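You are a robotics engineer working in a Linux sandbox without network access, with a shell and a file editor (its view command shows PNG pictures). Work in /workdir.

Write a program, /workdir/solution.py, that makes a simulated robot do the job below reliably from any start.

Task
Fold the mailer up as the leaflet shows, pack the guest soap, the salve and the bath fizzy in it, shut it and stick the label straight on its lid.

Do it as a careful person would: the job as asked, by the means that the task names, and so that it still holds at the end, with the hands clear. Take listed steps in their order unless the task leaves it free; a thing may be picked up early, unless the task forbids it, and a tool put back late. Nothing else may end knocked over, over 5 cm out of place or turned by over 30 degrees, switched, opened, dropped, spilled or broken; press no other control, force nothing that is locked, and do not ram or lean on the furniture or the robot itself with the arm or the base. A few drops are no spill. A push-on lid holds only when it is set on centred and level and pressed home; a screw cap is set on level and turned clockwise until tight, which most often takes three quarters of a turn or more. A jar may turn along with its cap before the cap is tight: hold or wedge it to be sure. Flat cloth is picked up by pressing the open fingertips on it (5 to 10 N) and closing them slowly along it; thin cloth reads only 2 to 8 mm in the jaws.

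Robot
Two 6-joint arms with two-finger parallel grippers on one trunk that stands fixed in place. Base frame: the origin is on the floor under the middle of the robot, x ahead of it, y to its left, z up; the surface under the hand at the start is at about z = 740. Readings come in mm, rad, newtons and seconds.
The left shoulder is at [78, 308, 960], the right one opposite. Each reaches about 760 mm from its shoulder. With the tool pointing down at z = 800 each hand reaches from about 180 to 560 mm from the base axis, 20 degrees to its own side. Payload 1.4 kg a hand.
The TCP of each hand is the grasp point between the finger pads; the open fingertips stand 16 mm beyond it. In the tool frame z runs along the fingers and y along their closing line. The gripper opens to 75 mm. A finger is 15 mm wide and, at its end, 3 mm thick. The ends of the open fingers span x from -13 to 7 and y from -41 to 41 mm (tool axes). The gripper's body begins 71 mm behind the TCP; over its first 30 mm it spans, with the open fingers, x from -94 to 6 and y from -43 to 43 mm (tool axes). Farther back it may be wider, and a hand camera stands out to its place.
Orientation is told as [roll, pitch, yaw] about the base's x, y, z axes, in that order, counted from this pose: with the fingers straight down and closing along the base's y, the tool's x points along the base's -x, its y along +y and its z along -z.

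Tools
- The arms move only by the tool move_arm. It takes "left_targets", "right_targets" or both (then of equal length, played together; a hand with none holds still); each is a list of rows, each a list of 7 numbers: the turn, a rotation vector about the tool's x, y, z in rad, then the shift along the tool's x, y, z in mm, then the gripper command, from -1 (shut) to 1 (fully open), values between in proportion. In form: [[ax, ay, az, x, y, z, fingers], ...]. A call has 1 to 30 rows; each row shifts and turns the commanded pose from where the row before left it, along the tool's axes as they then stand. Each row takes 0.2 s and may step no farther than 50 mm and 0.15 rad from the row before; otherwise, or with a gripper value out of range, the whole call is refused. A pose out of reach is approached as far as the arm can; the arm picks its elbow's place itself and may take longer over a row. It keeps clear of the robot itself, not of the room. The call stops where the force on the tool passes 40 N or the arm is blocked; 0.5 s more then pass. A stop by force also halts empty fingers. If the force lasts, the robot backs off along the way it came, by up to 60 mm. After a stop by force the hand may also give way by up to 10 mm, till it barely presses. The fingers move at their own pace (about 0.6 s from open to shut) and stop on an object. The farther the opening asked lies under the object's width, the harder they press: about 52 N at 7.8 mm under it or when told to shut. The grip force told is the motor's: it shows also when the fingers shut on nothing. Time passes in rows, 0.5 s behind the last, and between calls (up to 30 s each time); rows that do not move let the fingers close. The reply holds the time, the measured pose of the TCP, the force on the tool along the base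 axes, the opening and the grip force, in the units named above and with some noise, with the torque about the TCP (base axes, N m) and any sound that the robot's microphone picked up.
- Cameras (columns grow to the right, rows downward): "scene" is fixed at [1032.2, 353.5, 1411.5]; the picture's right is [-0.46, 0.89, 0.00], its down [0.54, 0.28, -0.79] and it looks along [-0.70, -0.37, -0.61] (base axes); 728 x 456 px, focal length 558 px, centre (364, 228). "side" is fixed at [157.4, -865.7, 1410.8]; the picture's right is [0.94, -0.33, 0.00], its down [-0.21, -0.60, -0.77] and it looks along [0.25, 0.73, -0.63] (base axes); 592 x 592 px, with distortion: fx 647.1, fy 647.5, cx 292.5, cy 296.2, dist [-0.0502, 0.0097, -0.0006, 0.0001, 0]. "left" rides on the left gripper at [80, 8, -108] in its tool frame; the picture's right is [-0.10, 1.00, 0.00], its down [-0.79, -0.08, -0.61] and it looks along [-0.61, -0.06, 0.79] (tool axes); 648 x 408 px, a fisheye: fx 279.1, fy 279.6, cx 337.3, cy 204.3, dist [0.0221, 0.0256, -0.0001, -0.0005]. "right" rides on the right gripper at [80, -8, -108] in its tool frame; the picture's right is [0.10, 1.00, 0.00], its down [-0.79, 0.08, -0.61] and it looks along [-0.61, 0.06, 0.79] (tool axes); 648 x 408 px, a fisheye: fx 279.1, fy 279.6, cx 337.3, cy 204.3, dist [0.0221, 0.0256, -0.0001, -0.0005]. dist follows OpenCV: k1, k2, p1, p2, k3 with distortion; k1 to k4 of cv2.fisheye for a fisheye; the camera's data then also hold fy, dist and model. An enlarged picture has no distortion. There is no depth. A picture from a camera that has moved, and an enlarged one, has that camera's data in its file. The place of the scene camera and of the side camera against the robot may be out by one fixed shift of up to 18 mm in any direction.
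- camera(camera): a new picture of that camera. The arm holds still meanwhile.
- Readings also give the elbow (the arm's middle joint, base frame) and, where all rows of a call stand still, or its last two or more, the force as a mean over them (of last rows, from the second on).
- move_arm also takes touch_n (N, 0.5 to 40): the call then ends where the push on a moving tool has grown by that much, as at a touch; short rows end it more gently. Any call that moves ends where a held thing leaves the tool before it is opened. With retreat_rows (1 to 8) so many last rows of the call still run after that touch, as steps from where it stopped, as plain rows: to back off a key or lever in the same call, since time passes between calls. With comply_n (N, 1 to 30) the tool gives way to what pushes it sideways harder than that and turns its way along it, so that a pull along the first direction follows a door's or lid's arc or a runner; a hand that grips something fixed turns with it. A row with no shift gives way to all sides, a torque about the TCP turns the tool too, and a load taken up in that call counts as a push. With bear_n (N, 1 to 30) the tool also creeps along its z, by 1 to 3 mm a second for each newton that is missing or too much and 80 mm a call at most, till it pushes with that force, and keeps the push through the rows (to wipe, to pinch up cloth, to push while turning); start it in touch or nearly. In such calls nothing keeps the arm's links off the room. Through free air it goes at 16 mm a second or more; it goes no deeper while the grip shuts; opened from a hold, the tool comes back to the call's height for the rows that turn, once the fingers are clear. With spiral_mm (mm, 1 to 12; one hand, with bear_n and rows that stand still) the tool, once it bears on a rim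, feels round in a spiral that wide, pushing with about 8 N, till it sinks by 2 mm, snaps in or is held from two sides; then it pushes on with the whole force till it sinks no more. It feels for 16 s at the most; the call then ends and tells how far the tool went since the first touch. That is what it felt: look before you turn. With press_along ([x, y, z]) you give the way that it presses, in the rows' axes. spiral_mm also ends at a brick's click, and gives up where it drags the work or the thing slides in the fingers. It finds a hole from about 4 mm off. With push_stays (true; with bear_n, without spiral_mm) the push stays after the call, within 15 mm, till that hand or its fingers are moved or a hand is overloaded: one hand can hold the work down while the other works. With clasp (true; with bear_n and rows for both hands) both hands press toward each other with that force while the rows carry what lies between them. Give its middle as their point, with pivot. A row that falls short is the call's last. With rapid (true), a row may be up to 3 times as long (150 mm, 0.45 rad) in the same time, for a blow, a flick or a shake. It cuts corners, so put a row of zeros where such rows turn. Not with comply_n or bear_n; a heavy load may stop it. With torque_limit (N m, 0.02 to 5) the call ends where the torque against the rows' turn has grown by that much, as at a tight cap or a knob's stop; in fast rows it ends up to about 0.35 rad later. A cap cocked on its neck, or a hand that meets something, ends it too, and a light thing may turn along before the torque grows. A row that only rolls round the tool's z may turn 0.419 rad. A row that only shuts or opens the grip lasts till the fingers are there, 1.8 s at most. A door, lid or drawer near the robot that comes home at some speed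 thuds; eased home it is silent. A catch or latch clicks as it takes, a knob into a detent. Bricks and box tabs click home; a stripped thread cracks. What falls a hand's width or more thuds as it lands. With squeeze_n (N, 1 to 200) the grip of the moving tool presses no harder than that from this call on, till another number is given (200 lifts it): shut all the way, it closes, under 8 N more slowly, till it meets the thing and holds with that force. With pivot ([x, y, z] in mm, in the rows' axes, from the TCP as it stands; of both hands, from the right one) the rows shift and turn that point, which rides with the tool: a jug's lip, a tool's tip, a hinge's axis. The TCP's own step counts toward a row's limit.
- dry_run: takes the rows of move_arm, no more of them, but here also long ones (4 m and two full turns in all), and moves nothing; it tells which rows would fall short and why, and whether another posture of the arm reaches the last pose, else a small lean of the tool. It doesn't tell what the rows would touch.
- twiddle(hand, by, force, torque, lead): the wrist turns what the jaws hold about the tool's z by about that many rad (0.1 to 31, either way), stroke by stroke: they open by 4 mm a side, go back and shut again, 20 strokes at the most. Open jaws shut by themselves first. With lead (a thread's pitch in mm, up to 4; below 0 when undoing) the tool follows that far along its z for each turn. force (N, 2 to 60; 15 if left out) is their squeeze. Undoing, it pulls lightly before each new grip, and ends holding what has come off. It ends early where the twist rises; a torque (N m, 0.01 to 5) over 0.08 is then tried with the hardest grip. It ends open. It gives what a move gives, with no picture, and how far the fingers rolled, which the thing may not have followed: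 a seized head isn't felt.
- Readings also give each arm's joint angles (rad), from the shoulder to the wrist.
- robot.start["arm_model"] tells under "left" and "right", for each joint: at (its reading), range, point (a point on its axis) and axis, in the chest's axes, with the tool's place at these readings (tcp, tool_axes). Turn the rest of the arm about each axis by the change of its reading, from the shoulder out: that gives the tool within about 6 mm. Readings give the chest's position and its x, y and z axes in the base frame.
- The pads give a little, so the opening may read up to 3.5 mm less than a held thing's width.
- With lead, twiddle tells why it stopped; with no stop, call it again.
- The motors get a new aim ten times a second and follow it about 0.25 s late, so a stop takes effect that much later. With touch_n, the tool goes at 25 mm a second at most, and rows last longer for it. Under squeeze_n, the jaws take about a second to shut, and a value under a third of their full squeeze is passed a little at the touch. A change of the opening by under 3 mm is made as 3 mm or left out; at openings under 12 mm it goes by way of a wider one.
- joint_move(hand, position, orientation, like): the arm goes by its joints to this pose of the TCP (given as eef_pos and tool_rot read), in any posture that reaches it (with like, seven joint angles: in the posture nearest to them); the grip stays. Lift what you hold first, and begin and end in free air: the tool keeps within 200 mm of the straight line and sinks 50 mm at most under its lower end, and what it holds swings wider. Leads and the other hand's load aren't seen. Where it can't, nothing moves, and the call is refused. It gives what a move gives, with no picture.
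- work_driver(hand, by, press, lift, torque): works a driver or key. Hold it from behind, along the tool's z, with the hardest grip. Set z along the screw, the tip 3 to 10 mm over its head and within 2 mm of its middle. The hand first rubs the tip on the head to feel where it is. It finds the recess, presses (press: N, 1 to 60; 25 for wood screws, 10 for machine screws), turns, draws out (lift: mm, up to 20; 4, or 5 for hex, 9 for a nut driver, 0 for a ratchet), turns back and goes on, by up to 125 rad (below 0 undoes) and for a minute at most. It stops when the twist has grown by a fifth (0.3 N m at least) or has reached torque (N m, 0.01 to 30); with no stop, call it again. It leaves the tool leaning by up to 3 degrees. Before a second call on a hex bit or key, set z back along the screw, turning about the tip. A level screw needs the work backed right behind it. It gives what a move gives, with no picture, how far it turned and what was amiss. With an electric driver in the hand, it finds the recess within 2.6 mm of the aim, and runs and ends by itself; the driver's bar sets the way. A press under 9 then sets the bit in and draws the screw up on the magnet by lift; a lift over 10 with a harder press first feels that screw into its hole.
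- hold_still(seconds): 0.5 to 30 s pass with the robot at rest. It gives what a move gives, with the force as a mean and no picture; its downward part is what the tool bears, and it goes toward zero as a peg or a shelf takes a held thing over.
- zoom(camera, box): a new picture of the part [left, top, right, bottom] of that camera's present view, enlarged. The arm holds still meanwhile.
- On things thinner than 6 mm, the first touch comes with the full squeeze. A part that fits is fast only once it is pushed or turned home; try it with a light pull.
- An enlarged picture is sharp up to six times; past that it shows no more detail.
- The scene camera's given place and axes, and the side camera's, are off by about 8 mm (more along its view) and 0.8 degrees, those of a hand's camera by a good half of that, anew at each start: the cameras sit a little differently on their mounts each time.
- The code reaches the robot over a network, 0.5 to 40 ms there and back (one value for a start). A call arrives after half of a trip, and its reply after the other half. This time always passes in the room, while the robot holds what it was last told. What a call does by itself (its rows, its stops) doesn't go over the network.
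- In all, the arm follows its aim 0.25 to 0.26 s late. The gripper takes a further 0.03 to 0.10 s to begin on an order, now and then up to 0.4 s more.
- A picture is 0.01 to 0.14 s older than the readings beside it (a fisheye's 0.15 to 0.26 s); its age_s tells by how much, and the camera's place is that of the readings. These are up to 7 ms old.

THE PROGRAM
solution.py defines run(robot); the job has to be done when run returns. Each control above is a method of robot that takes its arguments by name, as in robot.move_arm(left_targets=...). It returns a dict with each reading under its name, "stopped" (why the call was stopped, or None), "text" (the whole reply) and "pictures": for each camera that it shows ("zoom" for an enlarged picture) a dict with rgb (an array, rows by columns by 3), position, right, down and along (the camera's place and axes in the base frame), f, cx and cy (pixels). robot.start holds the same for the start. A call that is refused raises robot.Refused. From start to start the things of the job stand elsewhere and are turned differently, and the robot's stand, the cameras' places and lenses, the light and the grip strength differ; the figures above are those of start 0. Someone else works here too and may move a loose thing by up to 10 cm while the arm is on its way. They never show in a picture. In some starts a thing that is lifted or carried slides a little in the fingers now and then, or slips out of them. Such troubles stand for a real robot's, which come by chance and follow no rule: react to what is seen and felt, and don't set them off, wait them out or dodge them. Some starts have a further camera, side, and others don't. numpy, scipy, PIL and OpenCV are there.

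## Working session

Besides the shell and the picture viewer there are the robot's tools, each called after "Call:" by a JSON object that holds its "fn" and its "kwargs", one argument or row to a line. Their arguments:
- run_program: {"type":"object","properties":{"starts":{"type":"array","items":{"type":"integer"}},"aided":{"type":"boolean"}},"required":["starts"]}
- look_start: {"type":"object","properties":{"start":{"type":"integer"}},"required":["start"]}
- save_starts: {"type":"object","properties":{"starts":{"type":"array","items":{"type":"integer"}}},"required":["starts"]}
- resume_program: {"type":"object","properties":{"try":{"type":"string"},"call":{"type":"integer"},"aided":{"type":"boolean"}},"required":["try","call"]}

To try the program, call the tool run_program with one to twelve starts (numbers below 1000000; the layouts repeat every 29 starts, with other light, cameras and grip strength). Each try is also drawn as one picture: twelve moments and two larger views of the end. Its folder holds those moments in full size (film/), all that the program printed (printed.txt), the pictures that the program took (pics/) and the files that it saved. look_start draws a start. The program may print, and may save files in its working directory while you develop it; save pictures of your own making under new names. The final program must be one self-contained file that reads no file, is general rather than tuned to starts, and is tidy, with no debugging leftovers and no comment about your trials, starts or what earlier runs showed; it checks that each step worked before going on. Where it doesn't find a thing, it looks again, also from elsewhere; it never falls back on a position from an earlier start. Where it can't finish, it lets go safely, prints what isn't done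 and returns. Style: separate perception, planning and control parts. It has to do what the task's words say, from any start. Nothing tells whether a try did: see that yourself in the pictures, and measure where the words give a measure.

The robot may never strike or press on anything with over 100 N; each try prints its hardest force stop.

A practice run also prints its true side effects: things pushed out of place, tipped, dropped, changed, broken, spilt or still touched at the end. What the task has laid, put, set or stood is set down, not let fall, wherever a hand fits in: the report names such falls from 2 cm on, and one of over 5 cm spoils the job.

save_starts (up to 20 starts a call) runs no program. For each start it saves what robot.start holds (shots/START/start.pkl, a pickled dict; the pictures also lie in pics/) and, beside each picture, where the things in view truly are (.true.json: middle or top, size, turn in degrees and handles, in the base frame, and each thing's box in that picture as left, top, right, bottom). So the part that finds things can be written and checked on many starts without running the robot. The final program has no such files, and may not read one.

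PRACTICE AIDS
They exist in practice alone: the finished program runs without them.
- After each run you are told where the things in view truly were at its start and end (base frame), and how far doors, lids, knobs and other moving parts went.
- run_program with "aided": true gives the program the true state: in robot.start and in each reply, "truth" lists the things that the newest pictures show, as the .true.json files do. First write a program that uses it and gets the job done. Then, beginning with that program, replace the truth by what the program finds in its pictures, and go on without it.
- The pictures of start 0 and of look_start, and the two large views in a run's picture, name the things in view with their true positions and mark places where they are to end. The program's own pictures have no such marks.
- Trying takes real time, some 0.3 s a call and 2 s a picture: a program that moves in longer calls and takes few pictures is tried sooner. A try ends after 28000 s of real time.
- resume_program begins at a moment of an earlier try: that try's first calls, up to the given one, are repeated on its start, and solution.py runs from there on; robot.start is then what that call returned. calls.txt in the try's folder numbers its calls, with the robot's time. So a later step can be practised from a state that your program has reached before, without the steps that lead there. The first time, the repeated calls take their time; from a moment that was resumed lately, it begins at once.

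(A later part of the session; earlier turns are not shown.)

```bash
cd /workdir && sed -n 120,215p src/45_folds.py; ls -d */ | head -30; ls tries 2>/dev/null | tail -15
```

```text
def scoop_flap():
    """One finger goes in under the bent-up flap."""
    def fork(x, z, lean):
        return Waypoint((x, 175, z), -90, (lean, 0), FORK, finger=RIGHTWARD)

    return [fork(146, 20, 25), fork(143, 3, 35), fork(124, 3, 38), fork(112, 11, 40), fork(103, 16, 40)]


def holding_flap(wall, flap, slant, opening=0.0, newtons=0.0):
    """Fingers round a lid flap; at no slant they come from the side, at 90 degrees from the tuck."""
    spot = np.array([107, 175, CARD / 2])
    frames = panel_frames({"back": wall, "right flap": flap})
    flat = Waypoint(spot, -90, (90, 0), opening, newtons * frames["back"][:3, 2])
    return flat.but(pose=frames["right flap"] @ turn_about(spot, (0, 0, 1), slant) @ flat.pose)


def swing_lid(start, end, opening=0.0, effort=1 / 36):
    """The hand on the flap goes from one (wall, flap, slant) to another."""
    return [holding_flap(*hold, opening, effort * hold[0]) for hold in np.linspace(start, end, 8)]


def best_hold(room, hand, box, holds):
    """The first of these holds on the flap that leaves the arm enough room, or else most; and that room."""
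    return max(((min(16, room.margin(hand, box @ for_hand(hand, [holding_flap(*hold)])[0].pose)), hold)
                for hold in holds), key=lambda option: option[0])


def off_trunk(box):
    """A blank that lies close to the trunk is drawn out a little, so that a hand fits on its bottom."""
    return pose((np.clip(TRUNK[1][0] + 85 - box[0, 3], 0, 14), 0, 0)) @ box


def plan_heave(room, hand, box, goal, start=0, slants=range(-2, 31, 2)):
    """The holds with which a hand takes the lid, bends it up, lets it rest and, at `goal`, leans it back."""
    def option(wall, slant):
        rest = sprung_back(wall)
        spaces, holds = zip(*(best_hold(room, hand, frame, [(angle, flap, slant) for flap in flaps])
                              for frame, angle, flaps in ((box, start, (50, 57, 65)), (box, wall, (24, 32, 40)),
                                                          (goal, rest, (25, 33)), (goal, rest - 25, (45, 52, 60)),
                                                          (box, wall / 2, (42,)))))
        return min(spaces) + wall / 3 - abs(slant) / 100, holds[:4]

    return max(itertools.starmap(option, itertools.product(range(78, 95, 4), slants)))[1]


def plan_second_heave(room, hand, box, first=56):
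    """The holds with which a hand takes the half-raised lid, bends it over, and flattens the flap again."""
    for least, wall, last, slant, flap in itertools.product((10, 0), range(116, 90, -4), range(76, 89, 4),
                                                            range(22, 51, 4), (24, 32, 40)):
        start, bent, slack = (first, flap, slant), (wall, -7, slant), (last, -13, slant)
        stroke = for_hand(hand, leave_flap(slack) + swing_lid(bent, slack) + swing_lid(start, bent))
        if all(room.margin(hand, box @ step.pose) > least for step in stroke):
            return start, bent, slack
    raise Failure("the back wall can't be bent over here")


def regrip_flap(hold):
    """The hand turns wide open, or its lower finger would bear the lid and drag it along."""
    return [holding_flap(*hold, opening).but((-opening / 3, 0, 0)) for opening in (51, 51, 34, 17, 0, 0)]


def retake_flap(hold, flap):
    """The hand comes steeply to a flap that stands at this angle, and so keeps off what is beside the mailer."""
    pinch = holding_flap(*hold)
    around = pinch.but((holding_flap(hold[0], flap, hold[2]).pose - pinch.pose)[:3, 3], opening=52)
    return [around.but(back=50), around, pinch]


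def leave_flap(hold):
    return [holding_flap(hold[0], 0, hold[2], 50).but(back=back) for back in (0, 45)]


def catch_front_wall():
    """One finger presses the raised wall down to a known height, the other goes in under its edge."""
    def fork(y, z, opening, lean=25):
        return Waypoint((66, y, z), 0, (10, -lean), opening, finger=FORWARD)

    return [fork(-124, 85, 65), fork(-126, 17, 48), fork(-100, 12, 44), fork(-96, 17, 24), fork(-82, 32, 8),
            fork(-74, 38, 0)]


def holding_front(angle, radius=36.0, opening=0.0, x=60.0, slant=34.0):
    """Fingers that pinch the front wall from above, their tips `radius` from its crease."""
    spot = np.array([x, -56.5 - radius, CARD / 2])
    flat = Waypoint(spot, 0, (0, -90), opening)
    return flat.but(pose=panel_frames({"front": angle})["front"] @ turn_about(spot, (0, 0, 1), slant) @ flat.pose)


def anchor_front_wall(angle):
    """The half-raised wall is held down on the table, by a hand that leans away from the lid."""
    return holding_front(angle, 42, 0, 66, 14).but(force=4 * DOWN)


def pushing_front_ear(wall, ear):
exp/
pics/
runs/
shots/
src/
start0/
tmp/
```

```bash
cd /workdir && cat src/55_worker.py && sed -n 85,141p src/60_job.py && tail -40 src/60_job.py
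```

```text
class Worker:
    """Plays strokes on the mailer, and keeps track of where it lies and how far it is folded."""

    def __init__(self, robot):
        self.rig = Rig(robot)
        self.room = Room()
        self.box = on_table(0, 0, 0)
        self.angles = dict.fromkeys(CREASES, 0.0)
        self.last = {}
        self.tried = 0

    def look(self, camera):
        self.rig.wait()
        return self.rig.look(camera)

    def mailer_views(self):
        self.rig.wait()
        points = apply(self.box, 1.25 * mailer_points(self.angles))
        return {camera: self.rig.look(camera, None if camera in HANDS else points) for camera in self.rig.lenses}

    def observe(self, hand=None, *creases):
        """Measure where the mailer lies, where this hand is beside it, and how these creases stand."""
        for attempt in attempts("the mailer doesn't look as it should", 4):
            fit = MailerFit(self.mailer_views(), self.box, self.angles, creases)
            fit.cover(wide=attempt > 0)
            fit.sharpen()
            box, angles = fit.state(fit.x)
            nearby = separation(box, self.box)[0] < 35
            self.rebase(box)
            if nearby and fit.fits():
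                break
        self.angles |= {name: angles[name] for name in creases}
        if hand:
            self.rig.models[hand].correct(self.rig.read(hand), fit.hand_error(hand, self.rig.tip(hand)))

    def rebase(self, box):
        """The box is found to be here; what the hands were last told stays the same in the room."""
        change = inverse(box) @ self.box
        for hand, step in self.last.items():
            self.last[hand] = for_hand(hand, placed(change, for_hand(hand, [step])))[0]
        self.box = box

    def obstacles(self, hand):
        other = OTHER[hand]
        return np.vstack([self.room.in_the_way(other, self.rig.tip(other), self.rig.gap(other)),
                          mailer_balls(self.box, self.angles)])

    def travel(self, goals, opening=0.0, speed=230, **options):
        """Take hands through free air to these poses; one that is held up sets out anew, with a wider berth."""
        for hand, goal in goals.items():
            require(self.room.free(hand, arm_balls(hand, joint_angles(hand, goal))) > -25, "an arm has no room for its work")
        for attempt in attempts("an arm's way is blocked"):
            routes = {hand: self.room.route(hand, self.rig.aim(hand), goal, max(opening, self.rig.gap(hand)),
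                                            self.obstacles(hand), 1 + 2 * attempt) for hand, goal in goals.items()}
            paths = {hand: [(tip, self.rig.opening[hand] if 2 * index + 1 < len(route) else opening)
                            for index, tip in enumerate(route)] for hand, route in routes.items()}
            with contextlib.suppress(Blocked):
                return self.rig.move(paths, speed, **options)

    def rest(self, *hands):
        self.travel({hand: rest_pose(hand) for hand in hands or HANDS})

    def path(self, hand, stroke):
        return [(pushing(hand, self.box @ step.pose, self.box[:3, :3] @ step.force), step.opening)
                for step in for_hand(hand, stroke)]

    def here(self, hand):
        """The waypoint at which a hand has come to rest."""
        step = Waypoint((0, 0, 0), 0, opening=self.rig.opening[hand])
        return for_hand(hand, [step.but(pose=inverse(self.box) @ self.rig.tip(hand))])[0]

    def go_both(self, strokes, speed=50, **options):
        self.last.update({hand: stroke[-1] for hand, stroke in strokes.items()})
        self.rig.move({hand: self.path(hand, stroke) for hand, stroke in strokes.items()}, speed, **options)

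    def go(self, hand, stroke, speed=50, **options):
        self.go_both({hand: stroke}, speed, **options)

    def approach(self, hand, step):
        self.travel({hand: self.path(hand, [step])[0][0]}, step.opening, squeeze_n=200)

    def line_up(self, hand, step, *creases):
        """Travel to a waypoint and look at the mailer from there, till it is found where it was expected."""
        for _ in attempts("the mailer doesn't stay in its place"):
            self.approach(hand, step)
            expected = self.box
            self.observe(hand, *creases)
            if shift_between(expected, self.box) < 20:
                break

    def do(self, hand, stroke, speed=50, **options):
        self.line_up(hand, stroke[0])
        self.go(hand, stroke, speed, **options)

    def held_off(self, hand, direction):
        """By how much (mm) something keeps a hand from its last waypoint, in this direction."""
        self.rig.wait()
        return (self.here(hand).pose - self.last[hand].pose)[:3, 3] @ direction

    def withdraw(self, hand, *shifts):
        self.go(hand, [self.last[hand].but(shift, force=np.zeros(3)) for shift in shifts], 120)

    def let_go(self, hand, opening=45, back=0, up=75):
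        apart = self.here(hand).but((0, 0, 4), opening=opening)
        self.go(hand, [apart] * 3 + [apart.but((0, 0, up), back)], 100)

    def stand_clear(self):
        """Both hands let go of what they hold and draw back, as far as they can."""
        for hand in sorted(HANDS, key=lambda hand: -self.rig.tip(hand)[2, 3]):
            gap = self.rig.gap(hand)
            with contextlib.suppress(Failure):
                self.let_go(hand, min(gap + 24, 62) if gap > 0.3 else 0, 50, 25)
        for hand in HANDS:
            with contextlib.suppress(Failure):
                self.rest(hand)

    def work_through(self, steps, creases, tries=3):
        """Take these steps; after a mishap these creases are measured, and the steps are begun anew."""
        for tried in range(tries):
            self.tried = tried
            try:
                if tried:
                    self.angles |= {"pitch": 0, "roll": 0}
                    self.observe(None, *creases)
                for step in steps:
                    step(self)
                return
            except Failure:
                self.stand_clear()
                if tried == tries - 1:
                    raise

    def holds(self, hand, thickness=CARD, tolerance=2.0):
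        self.rig.wait()
        return abs(self.rig.gap(hand) - thickness) < tolerance

    @contextlib.contextmanager
    def pinned(self, hand, spots, stroke, *folds, against=(0, 0)):
        """This hand holds the mailer down, out of the way of the other's stroke and of these folds."""
        other = OTHER[hand]
        obstacles = np.vstack([mailer_balls(self.box, self.angles | fold) for fold in ({}, *folds)]
                              + [self.room.in_the_way(other, self.box @ step.pose, step.opening)
                                 for step in for_hand(other, stroke)])
        pin = plan_pin(self.room, self.rig.models[hand], self.box, spots, obstacles[obstacles[:, 2] > TABLE_Z + 5], against)
        self.approach(hand, pin[0])
        self.go(hand, pin, 80)
        yield
        self.withdraw(hand, (0, 0, 6), (0, 0, 70))

    def drag(self, strokes):
        """Both hands slide the mailer over the table."""
        self.travel({hand: self.path(hand, stroke)[0][0] for hand, stroke in strokes.items()})
        self.go_both({hand: stroke[1:2] for hand, stroke in strokes.items()}, 100)
        with contextlib.suppress(Blocked):
            self.go_both({hand: stroke[2:-2] for hand, stroke in strokes.items()}, 30)
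        self.lift_off()

    def lift_off(self):
        """The hands stop pulling before they stop pressing, or they would flick the card away."""
        self.rig.wait()
        spots = {hand: self.here(hand) for hand in HANDS}
        self.go_both({hand: [spot.but(force=newtons * DOWN) for newtons in (8, 8, 5, 2, 0)] + [spot.but((0, 0, 6))]
                      for hand, spot in spots.items()}, 20)
        self.go_both({hand: [spot.but((0, 0, 80))] for hand, spot in spots.items()}, 120)

    def place_for(self, *stages, enough=20):
        """Where the mailer has room for the first of these stages; it stays where it is if it does well there."""
        present = room_for(self.room, stages[0], self.box).min()
        if present < enough:
            goal = plan_place(self.room, self.box, *stages)
            if room_for(self.room, stages[0], goal).min() > present + 3:
                return goal
        return self.box

    def carry(self, hand, goal, lift=5):
        """The hand that holds the mailer takes it to this place."""
        if shift_between(self.box, goal) > 4:
            held = self.last[hand]
            lifted = held.but((0, 0, lift), force=np.zeros(3))
            via = plan_carry(self.room, hand, for_hand(hand, [lifted])[0].pose, self.angles, self.box, goal)
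            for place, stroke in ((self.box, [lifted]), (via, [lifted]), (goal, [lifted, held])):
                self.box = place
                self.go(hand, stroke)


        require(room_for(self.room, "flat", self.box).min() > 0, "the flat mailer can't be brought within reach")
        self.rest()

    def take_flap(self, hold):
        """The flat flap is bent up by friction, till a finger fits under it."""
        lift, lower = lift_flap()
        scoop = scoop_flap() + [holding_flap(*hold, 14), holding_flap(*hold)]
        for _ in attempts("the lid's flap doesn't come up", 5):
            with self.pinned("left", [(x, 172) for x in (30, 50, 70)], lift + scoop, against=(-1, 0)):
                self.do("right", brace_flap())
                self.go("right", lift, 30)
                self.rig.wait(3)
                self.go("right", lower + scoop)
            if self.holds("right", 4, 3):
                break
            self.let_go("right", FORK, 50, 0)

    def heave(self, start, bent, slack):
        """The back wall is bent up by the lid's flap."""
        stroke = swing_lid(start, bent)
        with self.pinned("left", [(10, -20), (10, -5), (10, 10), (-25, -5), (-25, 5)], stroke, {"back": bent[0]}):
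            self.go("right", stroke)
            self.rig.wait(SETTING_TIME)
            self.go("right", swing_lid(bent, slack, effort=0), 80)
        self.angles |= {"back": slack[0], "right flap": slack[1]}
        self.rest("left")

    def start_back_wall(self):
        """Bend the back wall up and pull the mailer to where there is more room; returns the hold on the flap."""
        goal, wall = self.place_for("walls", "front ear"), self.angles["back"]
        first_place = off_trunk(self.box)
        hold, bent, slack, _ = plan_heave(self.room, "right", first_place, goal, wall)
        if wall < 15:
            self.take_flap(hold)
        else:
            self.do("right", retake_flap(hold, self.angles["right flap"]))
            require(self.holds("right"), "the lid's flap was missed")
        if wall < 40:
            self.carry("right", first_place, 0)
            self.heave(hold, bent, slack)
            hold = slack
        self.carry("right", goal, 0)
        return hold

    def catch_wall(self, slack, leant):
        """Leant back by its lid, the mailer lifts its front wall into the left hand."""
        catch = catch_front_wall()
        self.approach("left", catch[0])
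        self.go("right", [holding_flap(*leant).but((0, 0, 10))])
        self.angles |= {"pitch": 13, "roll": -2, "back": leant[0] + 13, "right flap": leant[1]}
        self.observe("left", "pitch", "roll", "back")
        self.angles |= {"pitch": 6, "roll": 0, "front": 30, "back": slack[0], "right flap": 28}
        self.go("left", catch[:3])
        self.go_both({"left": catch[3:] + [anchor_front_wall(62)], "right": [holding_flap(*slack).but((0, 6, 0))]})
        require(self.holds("left", 5, 4), "the front wall was missed")
        self.angles["front"] = 54

        self.rest("right")
        self.go("left", dab(30)[2:] + dab(13) + dab(-9) + dab(-31))
        self.withdraw("left", (0, 0, 40))
        self.rest("left")

    def check_label(self):
        spot = apply(self.box, LABEL_SPOT[:3, 3])
        self.travel({"right": viewing_pose(self.room, "right", spot, self.obstacles("right"), 170)})
        self.observe("right")
        seen = fit_thing([self.look("right")], "loose label", self.box @ LABEL_SPOT)
        self.rest("right")
        require(seen is not None and (np.abs(place_of(inverse(self.box @ LABEL_SPOT) @ seen)) < (20, 10, 6)).all(),
                "the label isn't straight on the lid")


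SIDE_CREASES = {hand: [f"{hand} outer", f"{hand} top", f"{hand} inner"] for hand in HANDS}
PARTS = {   # the steps of each part of the job, and the creases that a mishap in it can leave at any angle
    "bring the mailer within reach": ([Job.place_blank], []),
    "raise its front and back walls": ([Job.raise_walls], ["front", "back", "right flap"]),
    "fold its ears and right side": ([Job.fold_right_ears, Job.fold_left_ears, Job.fold_right_side],
                                     ["front", "back", *SIDE_CREASES["right"]]),
    "fold its left side": ([Job.fold_left_side], SIDE_CREASES["left"]),
    "pack the goods": ([Job.pack], ["lid"]),
    "fold the lid's flaps": ([Job.fold_flaps, Job.fold_tuck], ["lid", "left flap", "right flap"]),
    "shut the lid": ([Job.shut_lid, Job.press_lid_home], ["lid", "tuck"]),
    "stick the label on": ([Job.stick_label], []),
    "get the label straight": ([Job.check_label], []),
}


def run(robot):
    job, undone = Job(robot), list(PARTS)
    try:
        job.work_through([Job.survey, Job.explore], [], 1)
        for part, (steps, creases) in PARTS.items():
            job.work_through(steps, creases)
            undone.remove(part)
        print("Done.")
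    except Failure as trouble:
        print(f"Stopped because {trouble}. Not done: {', '.join(undone)}.")
```

```bash
cd /workdir && d=$(ls -d runs/123_start354*) && ls $d && cat $d/printed.txt && sed -n 205,262p $d/calls.txt | cut -c1-230; cat src/42_room.py
```

```text
calls.txt
film
film.png
pics
printed.txt
solution.py
Stopped because the mailer doesn't look as it should. Not done: raise its front and back walls, fold its ears and right side, fold its left side, pack the goods, fold the lid's flaps, shut the lid, stick the label on, get the label straight.
205 287.4 s hold_still
206 287.4 s zoom
207 287.5 s camera
208 287.5 s camera
209 287.6 s zoom
210 292.0 s move_arm
211 296.2 s move_arm
212 299.7 s hold_still
213 304.5 s move_arm
214 305.8 s move_arm
215 306.8 s hold_still
216 307.8 s move_arm
217 308.5 s move_arm
218 309.4 s move_arm
219 316.6 s move_arm
220 318.5 s move_arm
221 323.5 s move_arm
222 329.0 s hold_still
223 331.1 s move_arm
224 332.5 s move_arm
225 335.4 s move_arm
226 336.4 s move_arm
227 338.4 s move_arm
228 340.6 s move_arm
229 344.6 s move_arm
230 346.1 s move_arm
231 347.2 s hold_still
232 347.2 s zoom
233 347.2 s camera
234 347.2 s camera
235 347.3 s zoom
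236 351.1 s move_arm
237 353.4 s move_arm
238 354.4 s hold_still
239 357.0 s move_arm
240 358.0 s hold_still
241 358.1 s zoom
242 358.1 s camera
243 358.1 s camera
244 358.2 s zoom
245 370.7 s move_arm
246 372.6 s move_arm
247 377.6 s move_arm
248 380.4 s move_arm
249 381.4 s hold_still
250 381.4 s zoom
251 381.4 s camera
252 381.5 s camera
253 381.5 s zoom
254 383.5 s hold_still
255 383.5 s zoom
256 383.6 s camera
257 383.6 s camera
258 383.6 s zoom
259 392.2 s hold_still
260 392.2 s zoom
261 392.3 s camera
262 392.3 s camera
HAND_BALLS = np.array([(86, -8, -131, 21), (40, -8, -135, 8), (-50, 0, -58, 14), (-44, 0, -135, 30),
                       (-44, 0, -175, 34), *((x, y, -92, 14) for x in (-84, -44, -4) for y in (-33, 33))])
FINGER_BALLS = np.array([(0, 0, -5, 6), (-6, 0, -18, 11), (-4, 4, -38, 10), (-29, 4, -38, 10), (-6, 10, -62, 14),
                         (-42, 8, -60, 14), (-75, 10, -74, 14)])


def arm_balls(hand, angles, opening=None, bare=0.0, load=()):
    """Balls (x, y, z, radius) that fill an arm; with an opening also its fingers, but for `bare` mm."""
    tip, joints, axes = arm_chain(angles)
    balls = HAND_BALLS if opening is None else np.vstack(
        [HAND_BALLS] + [(FINGER_BALLS + (0, opening / 2, 0, 0)) * (1, side, 1, 1) for side in (-1, 1)])
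    balls = np.vstack([balls[balls[:, 2] < -bare], *load])
    forearm = joints[3] + np.outer((0, 60, 120, 180), rotation(FOREARM_BEND * axes[2]) @ unit(joints[2] - joints[3]))
    centres = np.vstack([apply(tip, balls[:, :3]), joints[4] - 61 * axes[4], joints[2], forearm])
    return np.c_[centres * (1, SIDE[hand], 1), np.r_[balls[:, 3], 42, 72, 46, 36, 42, 76]]


def mailer_points(angles):
    frames = panel_frames(angles)
    return np.vstack([apply(frames[name], panel.samples) for name, panel in PANELS.items()])


def mailer_balls(box, angles):
    """Small balls that cover the mailer."""
    return np.pad(apply(box, mailer_points(angles)), ((0, 0), (0, 1)), constant_values=CARD)


def gap_between(balls, others):
    return (cdist(balls[:, :3], others[:, :3]) - balls[:, 3:] - others[:, 3]).min()


def box_distance(points, centre, half):
    beyond = np.abs(points - centre) - half
    return np.linalg.norm(np.maximum(beyond, 0), axis=-1) + np.minimum(beyond.max(-1), 0)


TRUNK, SHOULDERS = ((0, 0, 821), (157, 440, 33)), ((60, 0, 905), (42, 342, 55))


def from_body(balls):
    return min((box_distance(balls[:, :3], *part) - balls[:, 3]).min() for part in (TRUNK, SHOULDERS))


class Room:
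    """What stands around the mailer, as blocks: each a frame, a middle in it and half its size."""

    def __init__(self):
        self.blocks = {"trunk": (np.eye(4), *TRUNK), "unexplored": (on_table(0, 0, 0), 0, (2000, 2000, 70))}
        self.set_limit(560)
        self.table_edge = 0.0
        self.loads = {hand: [] for hand in HANDS}
        self.misread = {hand: np.zeros(3) for hand in HANDS}   # the robot keeps clear of itself by its readings

    def set_leaflet(self, foot):
        board = foot @ turn_about((0, 0, 0), RIGHTWARD, -20)
        self.blocks |= {"leaflet": (board, (0, 200, 0), (245, 200, 400)), "behind": (board, (0, 320, 0), (900, 200, 400))}

    def set_limit(self, y):
        self.blocks["beyond"] = (on_table(0, y + 500, 0), 0, (2000, 500, 2000))

    def furnish(self, label, goods):
        """The label lies on its feeder, and the goods on a tray beyond which the arms don't go."""
        soap, salve, fizzy = (goods[name][:2, 3] for name in GOODS)
        tray = on_table(*(0.4 * soap + 0.3 * salve + 0.3 * fizzy), np.degrees(np.arctan2(*(soap - fizzy)[::-1])) - 106)
        del self.blocks["unexplored"]
        self.blocks["tray"] = (tray, 0, (85, 110, 15))
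        self.set_limit(max(410, *apply(tray, [(*corner, 0) for corner in rectangle(85, 110)])[:, 1] + 20))
        self.set_feeder(label)

    def set_feeder(self, label):
        self.blocks |= {"feeder": (label, (0, 38, -LABEL_HEIGHT), (60, 60, 84)), "label": (label, 0, (30, 45, 1))}

    def clearance(self, points, *names):
        """How far points are from the nearest block, or from the nearest of these."""
        return np.min([box_distance((points - frame[:3, 3]) @ frame[:3, :3], middle, half)
                       for frame, middle, half in map(self.blocks.get, names or self.blocks)], 0)

    def from_rim(self, points):
        """How near points come to the tray's rim, as seen from above."""
        frame, _, half = self.blocks["tray"]
        return np.abs(box_distance(apply(inverse(frame), points)[:, :2], 0, half[:2])).min()

    def within_bounds(self, points):
        """Whether points lie over the part of the table on which the left hand works."""
        return ((self.clearance(points, "leaflet", "behind", "beyond") > 20)
                & (points[..., 0] > self.table_edge) & (points[..., 1] > -150))

    @contextlib.contextmanager
    def loaded(self, hand, balls):
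        """Meanwhile a hand carries what these balls, in the frame of its fingertips, cover."""
        self.loads[hand] = balls
        try:
            yield
        finally:
            self.loads[hand] = []

    def in_the_way(self, hand, tip, opening):
        """Balls round an arm that the other one has to keep off, both where it is and where it is read to be."""
        balls = arm_balls(hand, joint_angles(hand, tip), opening) + (0, 0, 0, 4)
        return np.vstack([balls, balls + (*(self.misread[hand] - self.misread[OTHER[hand]]), 0)])

    def free(self, hand, balls):
        from_room = np.minimum(self.clearance(balls[:, :3]), balls[:, 2] - TABLE_Z) - balls[:, 3]
        return min(from_room.min(), from_body(balls + (*self.misread[hand], 0)))

    def margin(self, hand, tip, opening=None):
        """How much room (mm) an arm has at this pose; a degree to a joint's end counts as 2 mm."""
        angles = joint_angles(hand, tip)
        ends = 2 * np.degrees(np.r_[angles - JOINT_LOW, JOINT_HIGH - angles].min())
        if ends < 0:
            return ends - separation(as_right(hand, arm_chain(angles)[0]), tip)[0]
        ends = min(ends, 10 + spare_reach(angles))
        if opening is not None:
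            ends = min(ends, self.clearance(finger_edges(tip, opening)).min() + 10)
        return min(self.free(hand, arm_balls(hand, angles)), ends)

    def space(self, hand, tip, obstacles, opening=0.0):
        """The same, with these obstacles in the room."""
        return min(self.margin(hand, tip), gap_between(arm_balls(hand, joint_angles(hand, tip), opening), obstacles))

    def route(self, hand, start, goal, opening, obstacles, care=1):
        """Poses on a short way through the joints' space that keeps off the room and the obstacles."""
        def clearance(angles):
            balls = arm_balls(hand, angles, opening, load=self.loads[hand])
            return np.array([self.free(hand, balls), gap_between(balls, obstacles)])

        def steps(*corners):
            return np.vstack([np.linspace(a, b, 2 + int(np.abs((b - a) * JOINT_LEVER).max() / 18))[1:]
                              for a, b in zip(corners, corners[1:])])

        def corners():
            """Ways round the straight one, then ways by the arm's place of rest; each with its drawback."""
            detours = np.random.default_rng(0).normal(size=(150, 6)) * np.linspace(0, 160, 150)[:, None] / JOINT_LEVER
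            yield from ((0.0, first + np.outer((0.2, 0.8), last - first) + detour) for detour in detours)
            yield from ((40.0, [joint_angles(hand, rest_pose(hand)) + detour]) for detour in detours[::3])

        first, last = (joint_angles(hand, within_reach(hand, tip)) for tip in (start, goal))
        at_first, at_last = clearance(first), clearance(last)
        best, least = None, np.inf
        for lack, via in corners():
            way = steps(first, *np.clip(via, JOINT_LOW + 0.1, JOINT_HIGH - 0.05), last)
            count = np.arange(len(way))[:, None]
            wanted = np.minimum(ELBOW_ROOM * care ** 0.5, np.minimum(at_first + 2 * care * count, at_last + 2 * count[::-1]) - 2)
            for index in np.argsort(count[:, 0] % 5, kind="stable"):
                lack += np.sum(np.maximum(wanted[index] - clearance(way[index]), 0) ** 2)
                if lack >= least:
                    break
            else:
                best, least = way, lack
                if lack == 0:
                    break
        return [as_right(hand, arm_chain(angles)[0]) for angles in best[-3::-2][::-1]] + [goal]
```

```bash
cd /workdir && cat py; ls -t tmp/*.py | head -20; sed -n 1,84p src/60_job.py; ls runs/123_start354/pics | head -30; ls runs/123_start354/pics | grep -E "^(23|24|25)"; ls shots | head -40 | tr '\n' ' '
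```

```text
#!/bin/bash
cd /workdir; cat src/*.py > lib.py; PYTHONPATH=$PYTHONPATH:/workdir:/workdir/tmp OMP_NUM_THREADS=1 python "$@"
tmp/d23.py
tmp/solution_123.py
tmp/e.py
tmp/unused.py
tmp/d22.py
tmp/d21.py
tmp/d11.py
tmp/d20.py
tmp/d19.py
tmp/d18.py
tmp/d17.py
tmp/d16.py
tmp/d15.py
tmp/d14.py
tmp/d13.py
tmp/d12.py
tmp/d10.py
tmp/d9.py
tmp/d8.py
tmp/d7.py
# ======================================================================================
# The job
# ======================================================================================

class Job(Worker):
    """The steps of the job."""

    def __init__(self, robot):
        super().__init__(robot)
        self.goods = {}
        self.label = None
        self.flap_angle = 91

    def survey(self):
        """Find the flat blank, and calibrate the arms and the cameras on it."""
        rig = self.rig
        self.rest()
        for _ in attempts("the flat mailer can't be measured"):
            before = {camera: self.look(camera) for camera in rig.lenses}
            self.box, shots = find_blank(before.values()), []
            for hand in HANDS:
                for goal in survey_poses(hand, self.box):
                    self.travel({hand: goal})
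                    shots.append((hand, self.look(hand), rig.read(hand)))
                self.rest(hand)
            sightings = [(hand, read, locate_camera(view, self.box)) for hand, view, read in shots]
            sightings = [sighting for sighting in sightings if sighting[2] is not None]
            if len(sightings) > 0.7 * len(shots) and same_blank(before["scene"], self.look("scene")):
                break
        rays = {hand: fingertip_ray([view for name, view, _ in shots if name == hand], rig.models[hand].mount)
                for hand in HANDS}
        self.box = calibrate(rig.models, sightings, rays, self.box)
        for camera in rig.fixed:
            view = rig.look(camera, apply(self.box, 1.2 * mailer_points({})))
            seen = locate_camera(view, self.box)
            if seen is not None:
                rig.fixed[camera] = self.box @ seen @ inverse(view.pose)
        for hand, view, read in shots:
            view.pose = rig.models[hand].camera_on(rig.models[hand].true_pose(read))
        views = [view for _, view, _ in shots]
        self.room.set_leaflet(find_leaflet(views, self.box))
        self.room.table_edge = find_table_edge(views + [*map(self.look, rig.fixed)], self.box)
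        for hand, model in rig.models.items():
            self.room.misread[hand] = model.misread(grip((300, -100 * SIDE[hand], TABLE_Z + 40), 180, (-25, 0)))

    def search(self, hand, find, names):
        """The frames of these things, as a hand's camera sees them from above."""
        spots = [(x, -SIDE[hand] * y, TABLE_Z) for y in (300, 150) for x in (450, 300, 600)]
        found = find([self.look(camera) for camera in (hand, *self.rig.fixed)])
        for spot in spots:
            likely = [np.mean([frame[:3, 3] for frame in found.values()], 0)] if found else []
            for point in likely + [np.array(spot)]:
                self.travel({hand: viewing_pose(self.room, hand, point, self.obstacles(hand))})
                found = find([self.look(hand)])
                if all(name in found for name in names):
                    return found
        raise Failure("can't find the " + " and the ".join(name for name in names if name not in found))

    def locate_goods(self, names):
        def region(points):
            return self.room.within_bounds(points) & (np.linalg.norm((points - self.box[:3, 3])[..., :2], axis=-1) > 40)

        self.goods = self.search("left", lambda views: find_goods(views, names, region), names)
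        self.room.blocks |= {name: (self.goods[name], 0, GOODS[name]) for name in names}

    def explore(self):
        self.locate_goods(GOODS)
        self.label = self.search("right", find_label, ["label"])["label"]
        self.room.furnish(self.label, self.goods)

    def place_blank(self):
        """Drag the flat blank to where the arms can work on it."""
        goal = plan_place(self.room, self.box, "flat", "walls")
        wanted, newtons = min(22, room_for(self.room, "flat", goal).min()), 12
        self.observe()
        for attempt in range(9):
            turn = abs(place_of(inverse(goal) @ self.box)[2])
            if room_for(self.room, "flat", self.box).min() > wanted - 1.5 * attempt and turn < 5 + attempt:
                break
            before = self.box
            self.drag(plan_drag(self.room, self.box, step_towards(self.room, self.box, goal), newtons))
            self.observe()
            if shift_between(before, self.box) < 6:
                newtons = min(newtons + 4, 24)
000_left.json
000_left.png
000_right.json
000_right.png
000_scene.json
000_scene.png
000_side.json
000_side.png
003_scene.json
003_scene.png
005_right.json
005_right.png
007_left.json
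007_left.png
009_side.json
009_side.png
013_left.json
013_left.png
016_left.json
016_left.png
020_left.json
020_left.png
023_left.json
023_left.png
027_left.json
027_left.png
030_left.json
030_left.png
034_left.json
034_left.png
236_zoom.json
236_zoom.png
237_right.json
237_right.png
238_left.json
238_left.png
239_zoom.json
239_zoom.png
0 1 10 11 12 13 14 15 16 17 18 19 2 3 4 5 6 7 8 9 
```

```bash
cd /workdir && cat src/48_places.py; grep -n "class View" -A40 src/30_view.py; grep -n "def look" -A22 src/50_control.py; grep -ln "json" tmp/*.py | head
```

```text
def make_stages():
    """For each stage of the work: the mailer's shape, how much table it needs before its middle, and key waypoints."""
    def ends(*strokes):
        return [step for stroke in strokes for step in stroke[:2] + stroke[:1:-2]]

    leaning = {"front": 87, "back": 50}
    walls = {"front": 87, "back": 87} | {f"{hand} {wall} ear": 90 for hand in HANDS for wall in ("front", "back")}
    sides = [walls | {f"{hand} {part}": 90 for hand in hands for part in ("outer", "top", "inner")}
             for hands in (["right"], HANDS)]
    ears = ends([holding_front(90)], *fold_ear("front", 87, 125), *fold_ear("back", 87, 125), take_ears())
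    wing = scoop_wing() + ends(raise_wing(), leave_wing(), roll_wing(), pressing_side(0))
    flap = ends(*fold_ear("lid", 89, 160), clamp_tuck(), square_flap(91))
    return {
        "flat": ({}, 46, {"left": pin_down((30, 172), -45, (24, -24)),
                          "right": ends(brace_flap(), scoop_flap(), swing_lid((0, 55, 6), (82, 36, 6)))}),
        "walls": ({"back": 32}, 75, {"left": catch_front_wall() + [anchor_front_wall(104)],
                                     "right": [holding_flap(47, 33, 8), holding_flap(22, 60, 8)]
                                     + ends(swing_lid((56, 32, 50), (108, -7, 50)), leave_flap((84, 0, 50)))}),
        "front ear": (leaning, 75, {"left": [holding_front(90)], "right": ends(*fold_ear("front", 87, 142))}),
        "back ear": (leaning, 75, {"left": [holding_front(90)], "right": ends(*fold_ear("back", 56, 142))}),
        "left ears": (leaning, 75, {"left": ears, "right": ends(stand_back_wall(52))}),
        "ears and side": (leaning, 75, {"left": ears, "right": ends(stand_back_wall(52)) + wing}),
        "right side": (walls, 65, {"left": take_ears(), "right": wing}),
        "left side": (sides[0], 65, {"left": wing, "right": [holding_side()]}),
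        "packing": (sides[1], 65, {"left": [setting_down(*spot).but((0, 0, up)) for up in (0, 80)
                                            for spot in ((0, 33), (52, 10), (-52, 24))] + pressing_side(0),
                                   "right": [holding_side()]}),
        "lid": (sides[1], 75, {"left": flap,
                               "right": flap + [holding_tuck(0, 80, 35)] + ends(roll_tuck()) + lower_lid()[2:6]}),
    }


STAGES = make_stages()


def shift_between(box, other):
    """About how far (mm) the mailer's ends move from one place to the other."""
    return np.dot(separation(box, other), (1, 150))


def room_for(room, stage, box):
    """The room (mm) that the mailer and the arms have at each key moment of a stage."""
    angles, footing, strokes = STAGES[stage]
    mailer = mailer_balls(box, angles)
    spaces = [1.5 * room.clearance(mailer[:, :3]).min(), 2 * (box[0, 3] - room.table_edge - footing) + 20]
    for hand, stroke in strokes.items():
        for step in for_hand(hand, stroke):
            spaces.append(room.margin(hand, box @ step.pose, step.opening))
            if stage == "packing":   # the wrist has to get down past the upright lid
                spaces.append(14 + 2 * gap_between(arm_balls(hand, joint_angles(hand, box @ step.pose)), mailer))
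    return np.array(spaces)


def plan_place(room, box, stage, *later):
    """The place near the present one that suits a stage of the work, and if it can, later ones."""
    def want(stage, place):
        return np.linalg.norm(np.maximum(26 - room_for(room, stage, on_table(*place)), 0), 4)

    def cost(place, later=later):
        return (want(stage, place) ** 2 + sum(min(want(name, place), 30) for name in later) + (place[2] + 90) ** 2 / 10
                + np.linalg.norm(place - place_of(box)) / 6 + np.linalg.norm(place[:2] - (360, -40)) / 10)

    grid = itertools.product(range(230, 511, 35), range(-200, 51, 25), (-102, -90, -78))
    start = min(map(np.array, grid), key=lambda place: cost(place, ()))
    simplex = np.vstack([start, start + np.diag([20, 20, 4])])
    return on_table(*minimize(cost, start, method="Nelder-Mead",
                              options={"initial_simplex": simplex, "xatol": 2, "fatol": 2, "maxfev": 90}).x)


def plan_carry(room, hand, hold, angles, box, goal):
    """The place by which a mailer that is held like this gets to a goal without brushing anything."""
    def spaces(place):
        return 1.5 * room.clearance(apply(place, points)).min(), room.margin(hand, place @ hold)

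    def merit(via):
        way = np.array([spaces(on_table(*place)) for end in ends for place in np.linspace(via, end, 5)[:-1]])
        return -np.sum(np.maximum(wanted - way, 0) ** 2) / 4 - np.linalg.norm((via - ends.mean(0)) * (1, 1, 4))

    ends, points = np.array([place_of(box), place_of(goal)]), mailer_points(angles)
    wanted = 26, min(18, spaces(box)[1], spaces(goal)[1])
    return on_table(*climb(merit, ends.mean(0), (12, 12, 3), 2))


def step_towards(room, box, goal):
    """Where one drag can take the flat blank on its way to a goal, without pushing anything."""
    def merit(change):
        gap = min(room.clearance(apply(on_table(*start + share * change), points)).min() for share in (0.5, 1))
        return 10 * min(gap, 12) - np.linalg.norm((change - way) * (1, 1, 3))

    start, points = place_of(box), mailer_points({})
    way = place_of(goal) - start
    way /= max(1, (np.hypot(*way[:2]) + 1.3 * abs(way[2])) / 75)
    return on_table(*start + climb(merit, way, (8, 8, 3), 1))


12:class View:
13-    """A picture with its lens, and its camera's pose (x right, y down, z along the view)."""
14-
15-    def __init__(self, picture):
16-        self.rgb = np.asarray(picture["rgb"], np.float32)
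17-        self.size = np.array(self.rgb.shape[1::-1])
18-        self.focal = np.array([picture["f"], picture.get("fy") or picture["f"]])
19-        self.centre = np.array([picture["cx"], picture["cy"]]) - 0.5
20-        self.model = picture.get("model")
21-        self.dist = np.array(picture.get("dist", ()), float)
22-        u, _, vt = np.linalg.svd(np.array([picture[k] for k in ("right", "down", "along")]).T)
23-        self.pose = pose(picture["position"], u @ vt)
24-
25-    def fisheye_gain(self, angle):
26-        return 1 + sum(k * angle ** (2 * n + 2) for n, k in enumerate(self.dist))
27-
28-    def pixels(self, points):
29-        local = apply(inverse(self.pose), points)
30-        if self.model == "fisheye":
31-            radius = np.linalg.norm(local[..., :2], axis=-1, keepdims=True) + 1e-9
32-            angle = np.arctan2(radius, local[..., 2:])
33-            flat = local[..., :2] / radius * angle * self.fisheye_gain(np.minimum(angle, 1.5))
34-        else:
35-            flat = local[..., :2] / np.maximum(local[..., 2:], 1.0)
36-            if self.dist.any():
37-                k1, k2, p1, p2, k3 = self.dist
38-                r2 = np.minimum((flat ** 2).sum(-1, keepdims=True), 1.5)
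39-                flat = (flat * (1 + k1 * r2 + k2 * r2 ** 2 + k3 * r2 ** 3
40-                                + 2 * (flat @ (p2, p1))[..., None]) + r2 * (p2, p1))
41-        return self.centre + self.focal * flat
42-
43-    def local_rays(self, pixels):
44-        flat = (np.asarray(pixels, float).reshape(-1, 2) - self.centre) / self.focal
45-        if self.model == "fisheye":
46-            radius = np.linalg.norm(flat, axis=1, keepdims=True) + 1e-9
47-            angle = radius
48-            for _ in range(12):
49-                angle = radius / self.fisheye_gain(angle)
50-            return np.c_[flat / radius * np.sin(angle), np.cos(angle)]
51-        if self.dist.any():
52-            flat = cv2.undistortPoints(flat[:, None], np.eye(3), self.dist)[:, 0]
56:    def look(self, camera, points=None):
57-        """A new picture; with points, an enlarged one that just holds them."""
58-        lens = self.lenses[camera]
59-        told = self.read(camera) @ self.models[camera].mount if camera in HANDS else lens.pose
60-        true = self.camera_pose(camera)
61-        if points is None:
62-            view = View(self.robot.camera(camera=camera)["pictures"][camera])
63-        else:
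64-            pixels = lens.pixels(apply(lens.pose @ inverse(true), points))
65-            low = np.clip(pixels.min(0), 0, lens.size - 24)
66-            high = np.clip(pixels.max(0), low + 24, lens.size)
67-            box = [int(v) for v in (*low, *high)]
68-            view = View(self.robot.zoom(camera=camera, box=box)["pictures"]["zoom"])
69-        view.pose = true @ inverse(told) @ view.pose
70-        view.rgb = (view.rgb * self.gains[camera]).astype(np.float32)
71-        return view
72-
73-    def wait(self, seconds=0.5):
74-        self.note(self.robot.hold_still(seconds=seconds))
75-
76-    def aim_anew(self, hand):
77-        """Rows are relative, and a stop leaves it unknown to what; so the aim is then given outright."""
78-        axes = self.command[hand][:3, :3] @ np.diag([-1.0, 1.0, -1.0])
tmp/c10.py
tmp/c2.py
tmp/c9.py
tmp/lay.py
tmp/p3.py
tmp/v5.py
```

```bash
cd /workdir && cat tmp/lay.py; echo ------; cat tmp/d23.py; echo -----; ls runs/123_start354/pics | tail -12; ls runs | grep -E "^(11[0-9]|12[0-3])_" | awk -F'start' '{print $0, $2%29}' | grep " 6$"
```

```text
import json,glob,numpy as np,pickle
L={}
for n in range(20):
    T={}
    for f in glob.glob(f'/workdir/shots/{n}/pics/*.true.json'):
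        d=json.load(open(f)); d=d if isinstance(d,list) else d.get('things',d)
        for t in d: T[t['name']]=t
    L[n]=T
    print(n,*[f"{k[:6]} {np.round(T[k].get('centre') or T[k].get('top'))[:2].astype(int).tolist()} {T[k].get('yaw',0):.0f}" for k in T if any(w==k or (w in k and 'mailer' not in k) for w in('mailer','feeder','leaflet','tray'))])
pickle.dump(L,open('/workdir/tmp/lay.pkl','wb'))
------
from vw import *
F=sorted(glob.glob('runs/123_start354/pics/*.png'))
F=F[-40:-28]; print([f[-13:-4] for f in F])
montage([cv2.imread(f)[:,:,::-1] for f in F],4,380)
-----
323_left.json
323_left.png
324_zoom.json
324_zoom.png
327_zoom.json
327_zoom.png
328_right.json
328_right.png
329_left.json
329_left.png
330_zoom.json
330_zoom.png
111_start151 6
117_start180 6
121_start267 6
123_start354 6
```

```bash
cd /workdir && grep -l "Room()" tmp/*.py | xargs ls -t | head -5; cat exp/dev.py | head -90; ls runs/121_start267 runs/117_start180; head -30 runs/117_start180/printed.txt | cut -c1-220
```

```text
tmp/solution_123.py
tmp/mc.py
tmp/solution_117.py
tmp/lib_old.py
tmp/pl4.py


import pickle, base64, zlib, io, sys, time, traceback
np.set_printoptions(suppress=True, linewidth=170, precision=1)
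SHORT={'front wall':'front','back wall':'back','lid':'lid'}
def tname(n):
    n=n.replace('mailer ','')
    return SHORT.get(n,n.replace('wall top','top').replace(' wall','').replace('lid wing','flap').replace('lid ','').replace('tuck flap','tuck'))
def abbr(n): return ''.join(w[0] for w in n.split()) if ' ' in n else n
def say(*a):
    with open('log.txt','a') as f: f.write(" ".join(str(x) for x in a).replace("np.float64","")+'\n')
def fmt(v,d=0): return ','.join(f'{x:.{d}f}' for x in v)
class Counter:
    def __init__(s,robot,n=0): s._r=robot; s.n=n; s.start=robot.start; s.Refused=robot.Refused; s.truth=robot.start.get('truth',[])
    def __getattr__(s,k):
        f=getattr(s._r,k)
        def g(**kw):
            if s.n>1700: raise RuntimeError('too many calls')
            try: r=f(**kw)
            except s.Refused as e: say('   !! refused',k,e); raise
            s.n+=1
            if 'truth' in r: s.truth=r['truth']
            extra=[l for l in r['text'].split('\n') if not l.startswith(('left_','right_','clock','chest','left joints','right joints','taken','head','stops so far','hardest press')) and 'times;' not in l]
            if extra and k in('move_arm','hold_still','joint_move'): say('   !![%d]'%s.n,' | '.join(extra)[:200])
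            return r
        return g
def tangles(job): return {tname(t['name']):t['now'] for t in job.rig.robot.truth if 'now' in t}
def tbox(job):
    for t in job.rig.robot.truth:
        if t['name']=='mailer': return np.array([*t['centre'],t['yaw'],t['tilt']])
def where():
    f=sys._getframe(2); out=[]
    while f and len(out)<2:
        if f.f_code.co_name in Job.__dict__ or f.f_code.co_name in('carry','pinned','let_go'): out.append(f.f_code.co_name)
        f=f.f_back
    return out[0] if out else ''
def status(job,tag,hands=HANDS):
    r=job.rig; b=tbox(job); G=job.__dict__.get('gauge'); A=tangles(job); old=job.__dict__.setdefault('told',{})
    ch={k:v for k,v in A.items() if abs(v-old.get(k,0))>1.5}; old.update(ch)
    say(f'#{r.robot.n} t{r.readings["clock"]:.0f} {tag}',*[f"{h[0].upper()}({fmt(apply(inverse(job.box),r.tip(h)[:3,3]))}) F({fmt(r.force(h)@job.box[:3,:3])}) g{r.gap(h)}" for h in hands],'|',' '.join(f'{abbr(k)}={v:.0f}' for k,v in ch.items()),
        '' if b is None or G is None else f'| off {fmt(place_of(inverse(job.box)@G@on_table(b[0],b[1],b[3])))} z{b[2]-741:.0f} tilt{b[4]:.0f}')
NP=[0]
def peek(job,tag,at=(0,20,60),rad=190,cams=None):
    ims=[]
    for c in cams or job.rig.fixed:
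        v=_look(job.rig,c,None if c in HANDS else apply(job.box,np.array(at)+rad*np.r_[np.eye(3),-np.eye(3)]*[1,1,.6]))
        ims.append(cv2.resize(v.rgb,(int(v.size[0]*400/v.size[1]),400),interpolation=cv2.INTER_AREA))
    NP[0]+=1; cv2.imwrite(f'p{NP[0]:02d}_{tag}.png',np.clip(np.hstack(ims)[:,:,::-1],0,255).astype(np.uint8))
class Pk(pickle.Pickler):
    def persistent_id(s,o): return o.__name__ if isinstance(o,type) and globals().get(o.__name__) is o else None
class Up(pickle.Unpickler):
    def persistent_load(s,n): return globals()[n]
def checkpoint(job,name):
    job.rig.wait(); r=job.rig; rb=r.robot; r.robot=None
    for v in r.lenses.values(): v.rgb=None; v.__dict__.pop('colours',None)
    f=io.BytesIO(); Pk(f).dump(job); r.robot=rb
    pickle.dump(dict(n=rb.n,blob=f.getvalue(),name=name),open(f'ck_{name}.pkl','wb')); say('=====',name,'call',rb.n)
JOB=[None]
def begin(robot):
    if not STATE: job,name=Job(Counter(robot)),'survey'
    else:
        st=pickle.loads(zlib.decompress(base64.b64decode(STATE))); name=st['name']
        job=Up(io.BytesIO(st['blob'])).load(); job.rig.robot=Counter(robot,st['n'])
    JOB[0]=job; job.next=name; return job
def est(job,h):
    rig=job.rig; q=joint_angles(h,rig.read(h)); t,P,D=arm_chain(q); tau=(joint_angles(h,rig.command[h])-q)*JOINT_STIFFNESS
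    W=1/(np.radians([.2,.25,.2,.35,.25,.4])*JOINT_STIFFNESS)
    return ((np.linalg.lstsq(np.cross(D,t[:3,3]-P)/1000*W[:,None],tau*W,rcond=None)[0]*(1,SIDE[h],1))@job.box[:3,:3]).round()
_look=Rig.look; OBS=[0,None]
def look(rig,c,points=None):
    v=_look(rig,c,points); job=JOB[0]; d=dict(v.__dict__); d['rgb']=None
    d.update(cam=c,tag=where(),obs=OBS[1],n=rig.robot.n,gain=rig.gains[c],truth=rig.robot.truth,tips={h:(rig.tip(h),rig.gap(h)) for h in HANDS},box=job.box,angles=dict(job.angles),gauge=job.__dict__.get('gauge'))
    d['rgb']=cv2.imencode('.jpg',np.clip(np.round(v.rgb/rig.gains[c]),0,255).astype(np.uint8),[cv2.IMWRITE_JPEG_QUALITY,96,cv2.IMWRITE_JPEG_SAMPLING_FACTOR,cv2.IMWRITE_JPEG_SAMPLING_FACTOR_444])[1]
    with open('views.pkl','ab') as f: pickle.dump(d,f)
    v.truth=rig.robot.truth; return v
Rig.look=look
_go=Worker.go_both
def go_both(job,strokes,speed=50,**o):
    r=_go(job,strokes,speed,**o); status(job,where(),list(strokes)); return r
Worker.go_both=go_both
_wait=Rig.wait
def wait(rig,seconds=0.5):
    _wait(rig,seconds)
    if seconds>2: status(JOB[0],'held')
Rig.wait=wait
def true_state(job,views):
    T={t['name']:t for v in views for t in v.truth}; m=T.get('mailer')
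    if m is None: return None,{}
    P={tname(n):t for n,t in T.items() if 'now' in t}; A={n:t['now'] for n,t in P.items()}|{'pitch':m['tilt']}; B=on_table(*m['centre'][:2],m['yaw'])
    for w in('front','back'):
runs/117_start180:
calls.txt
film.png
printed.txt
solution.py

runs/121_start267:
calls.txt
ck_check_label.pkl
ck_end.pkl
ck_explore.pkl
ck_fold_flaps.pkl
ck_fold_left_ears.pkl
ck_fold_left_side.pkl
ck_fold_right_ears.pkl
ck_fold_right_side.pkl
ck_fold_tuck.pkl
ck_pack.pkl
ck_place_blank.pkl
ck_press_lid_home.pkl
ck_raise_walls.pkl
ck_shut_lid.pkl
ck_stick_label.pkl
film
film.png
log.txt
pics
printed.txt
solution.py
views.pkl
Done.
```

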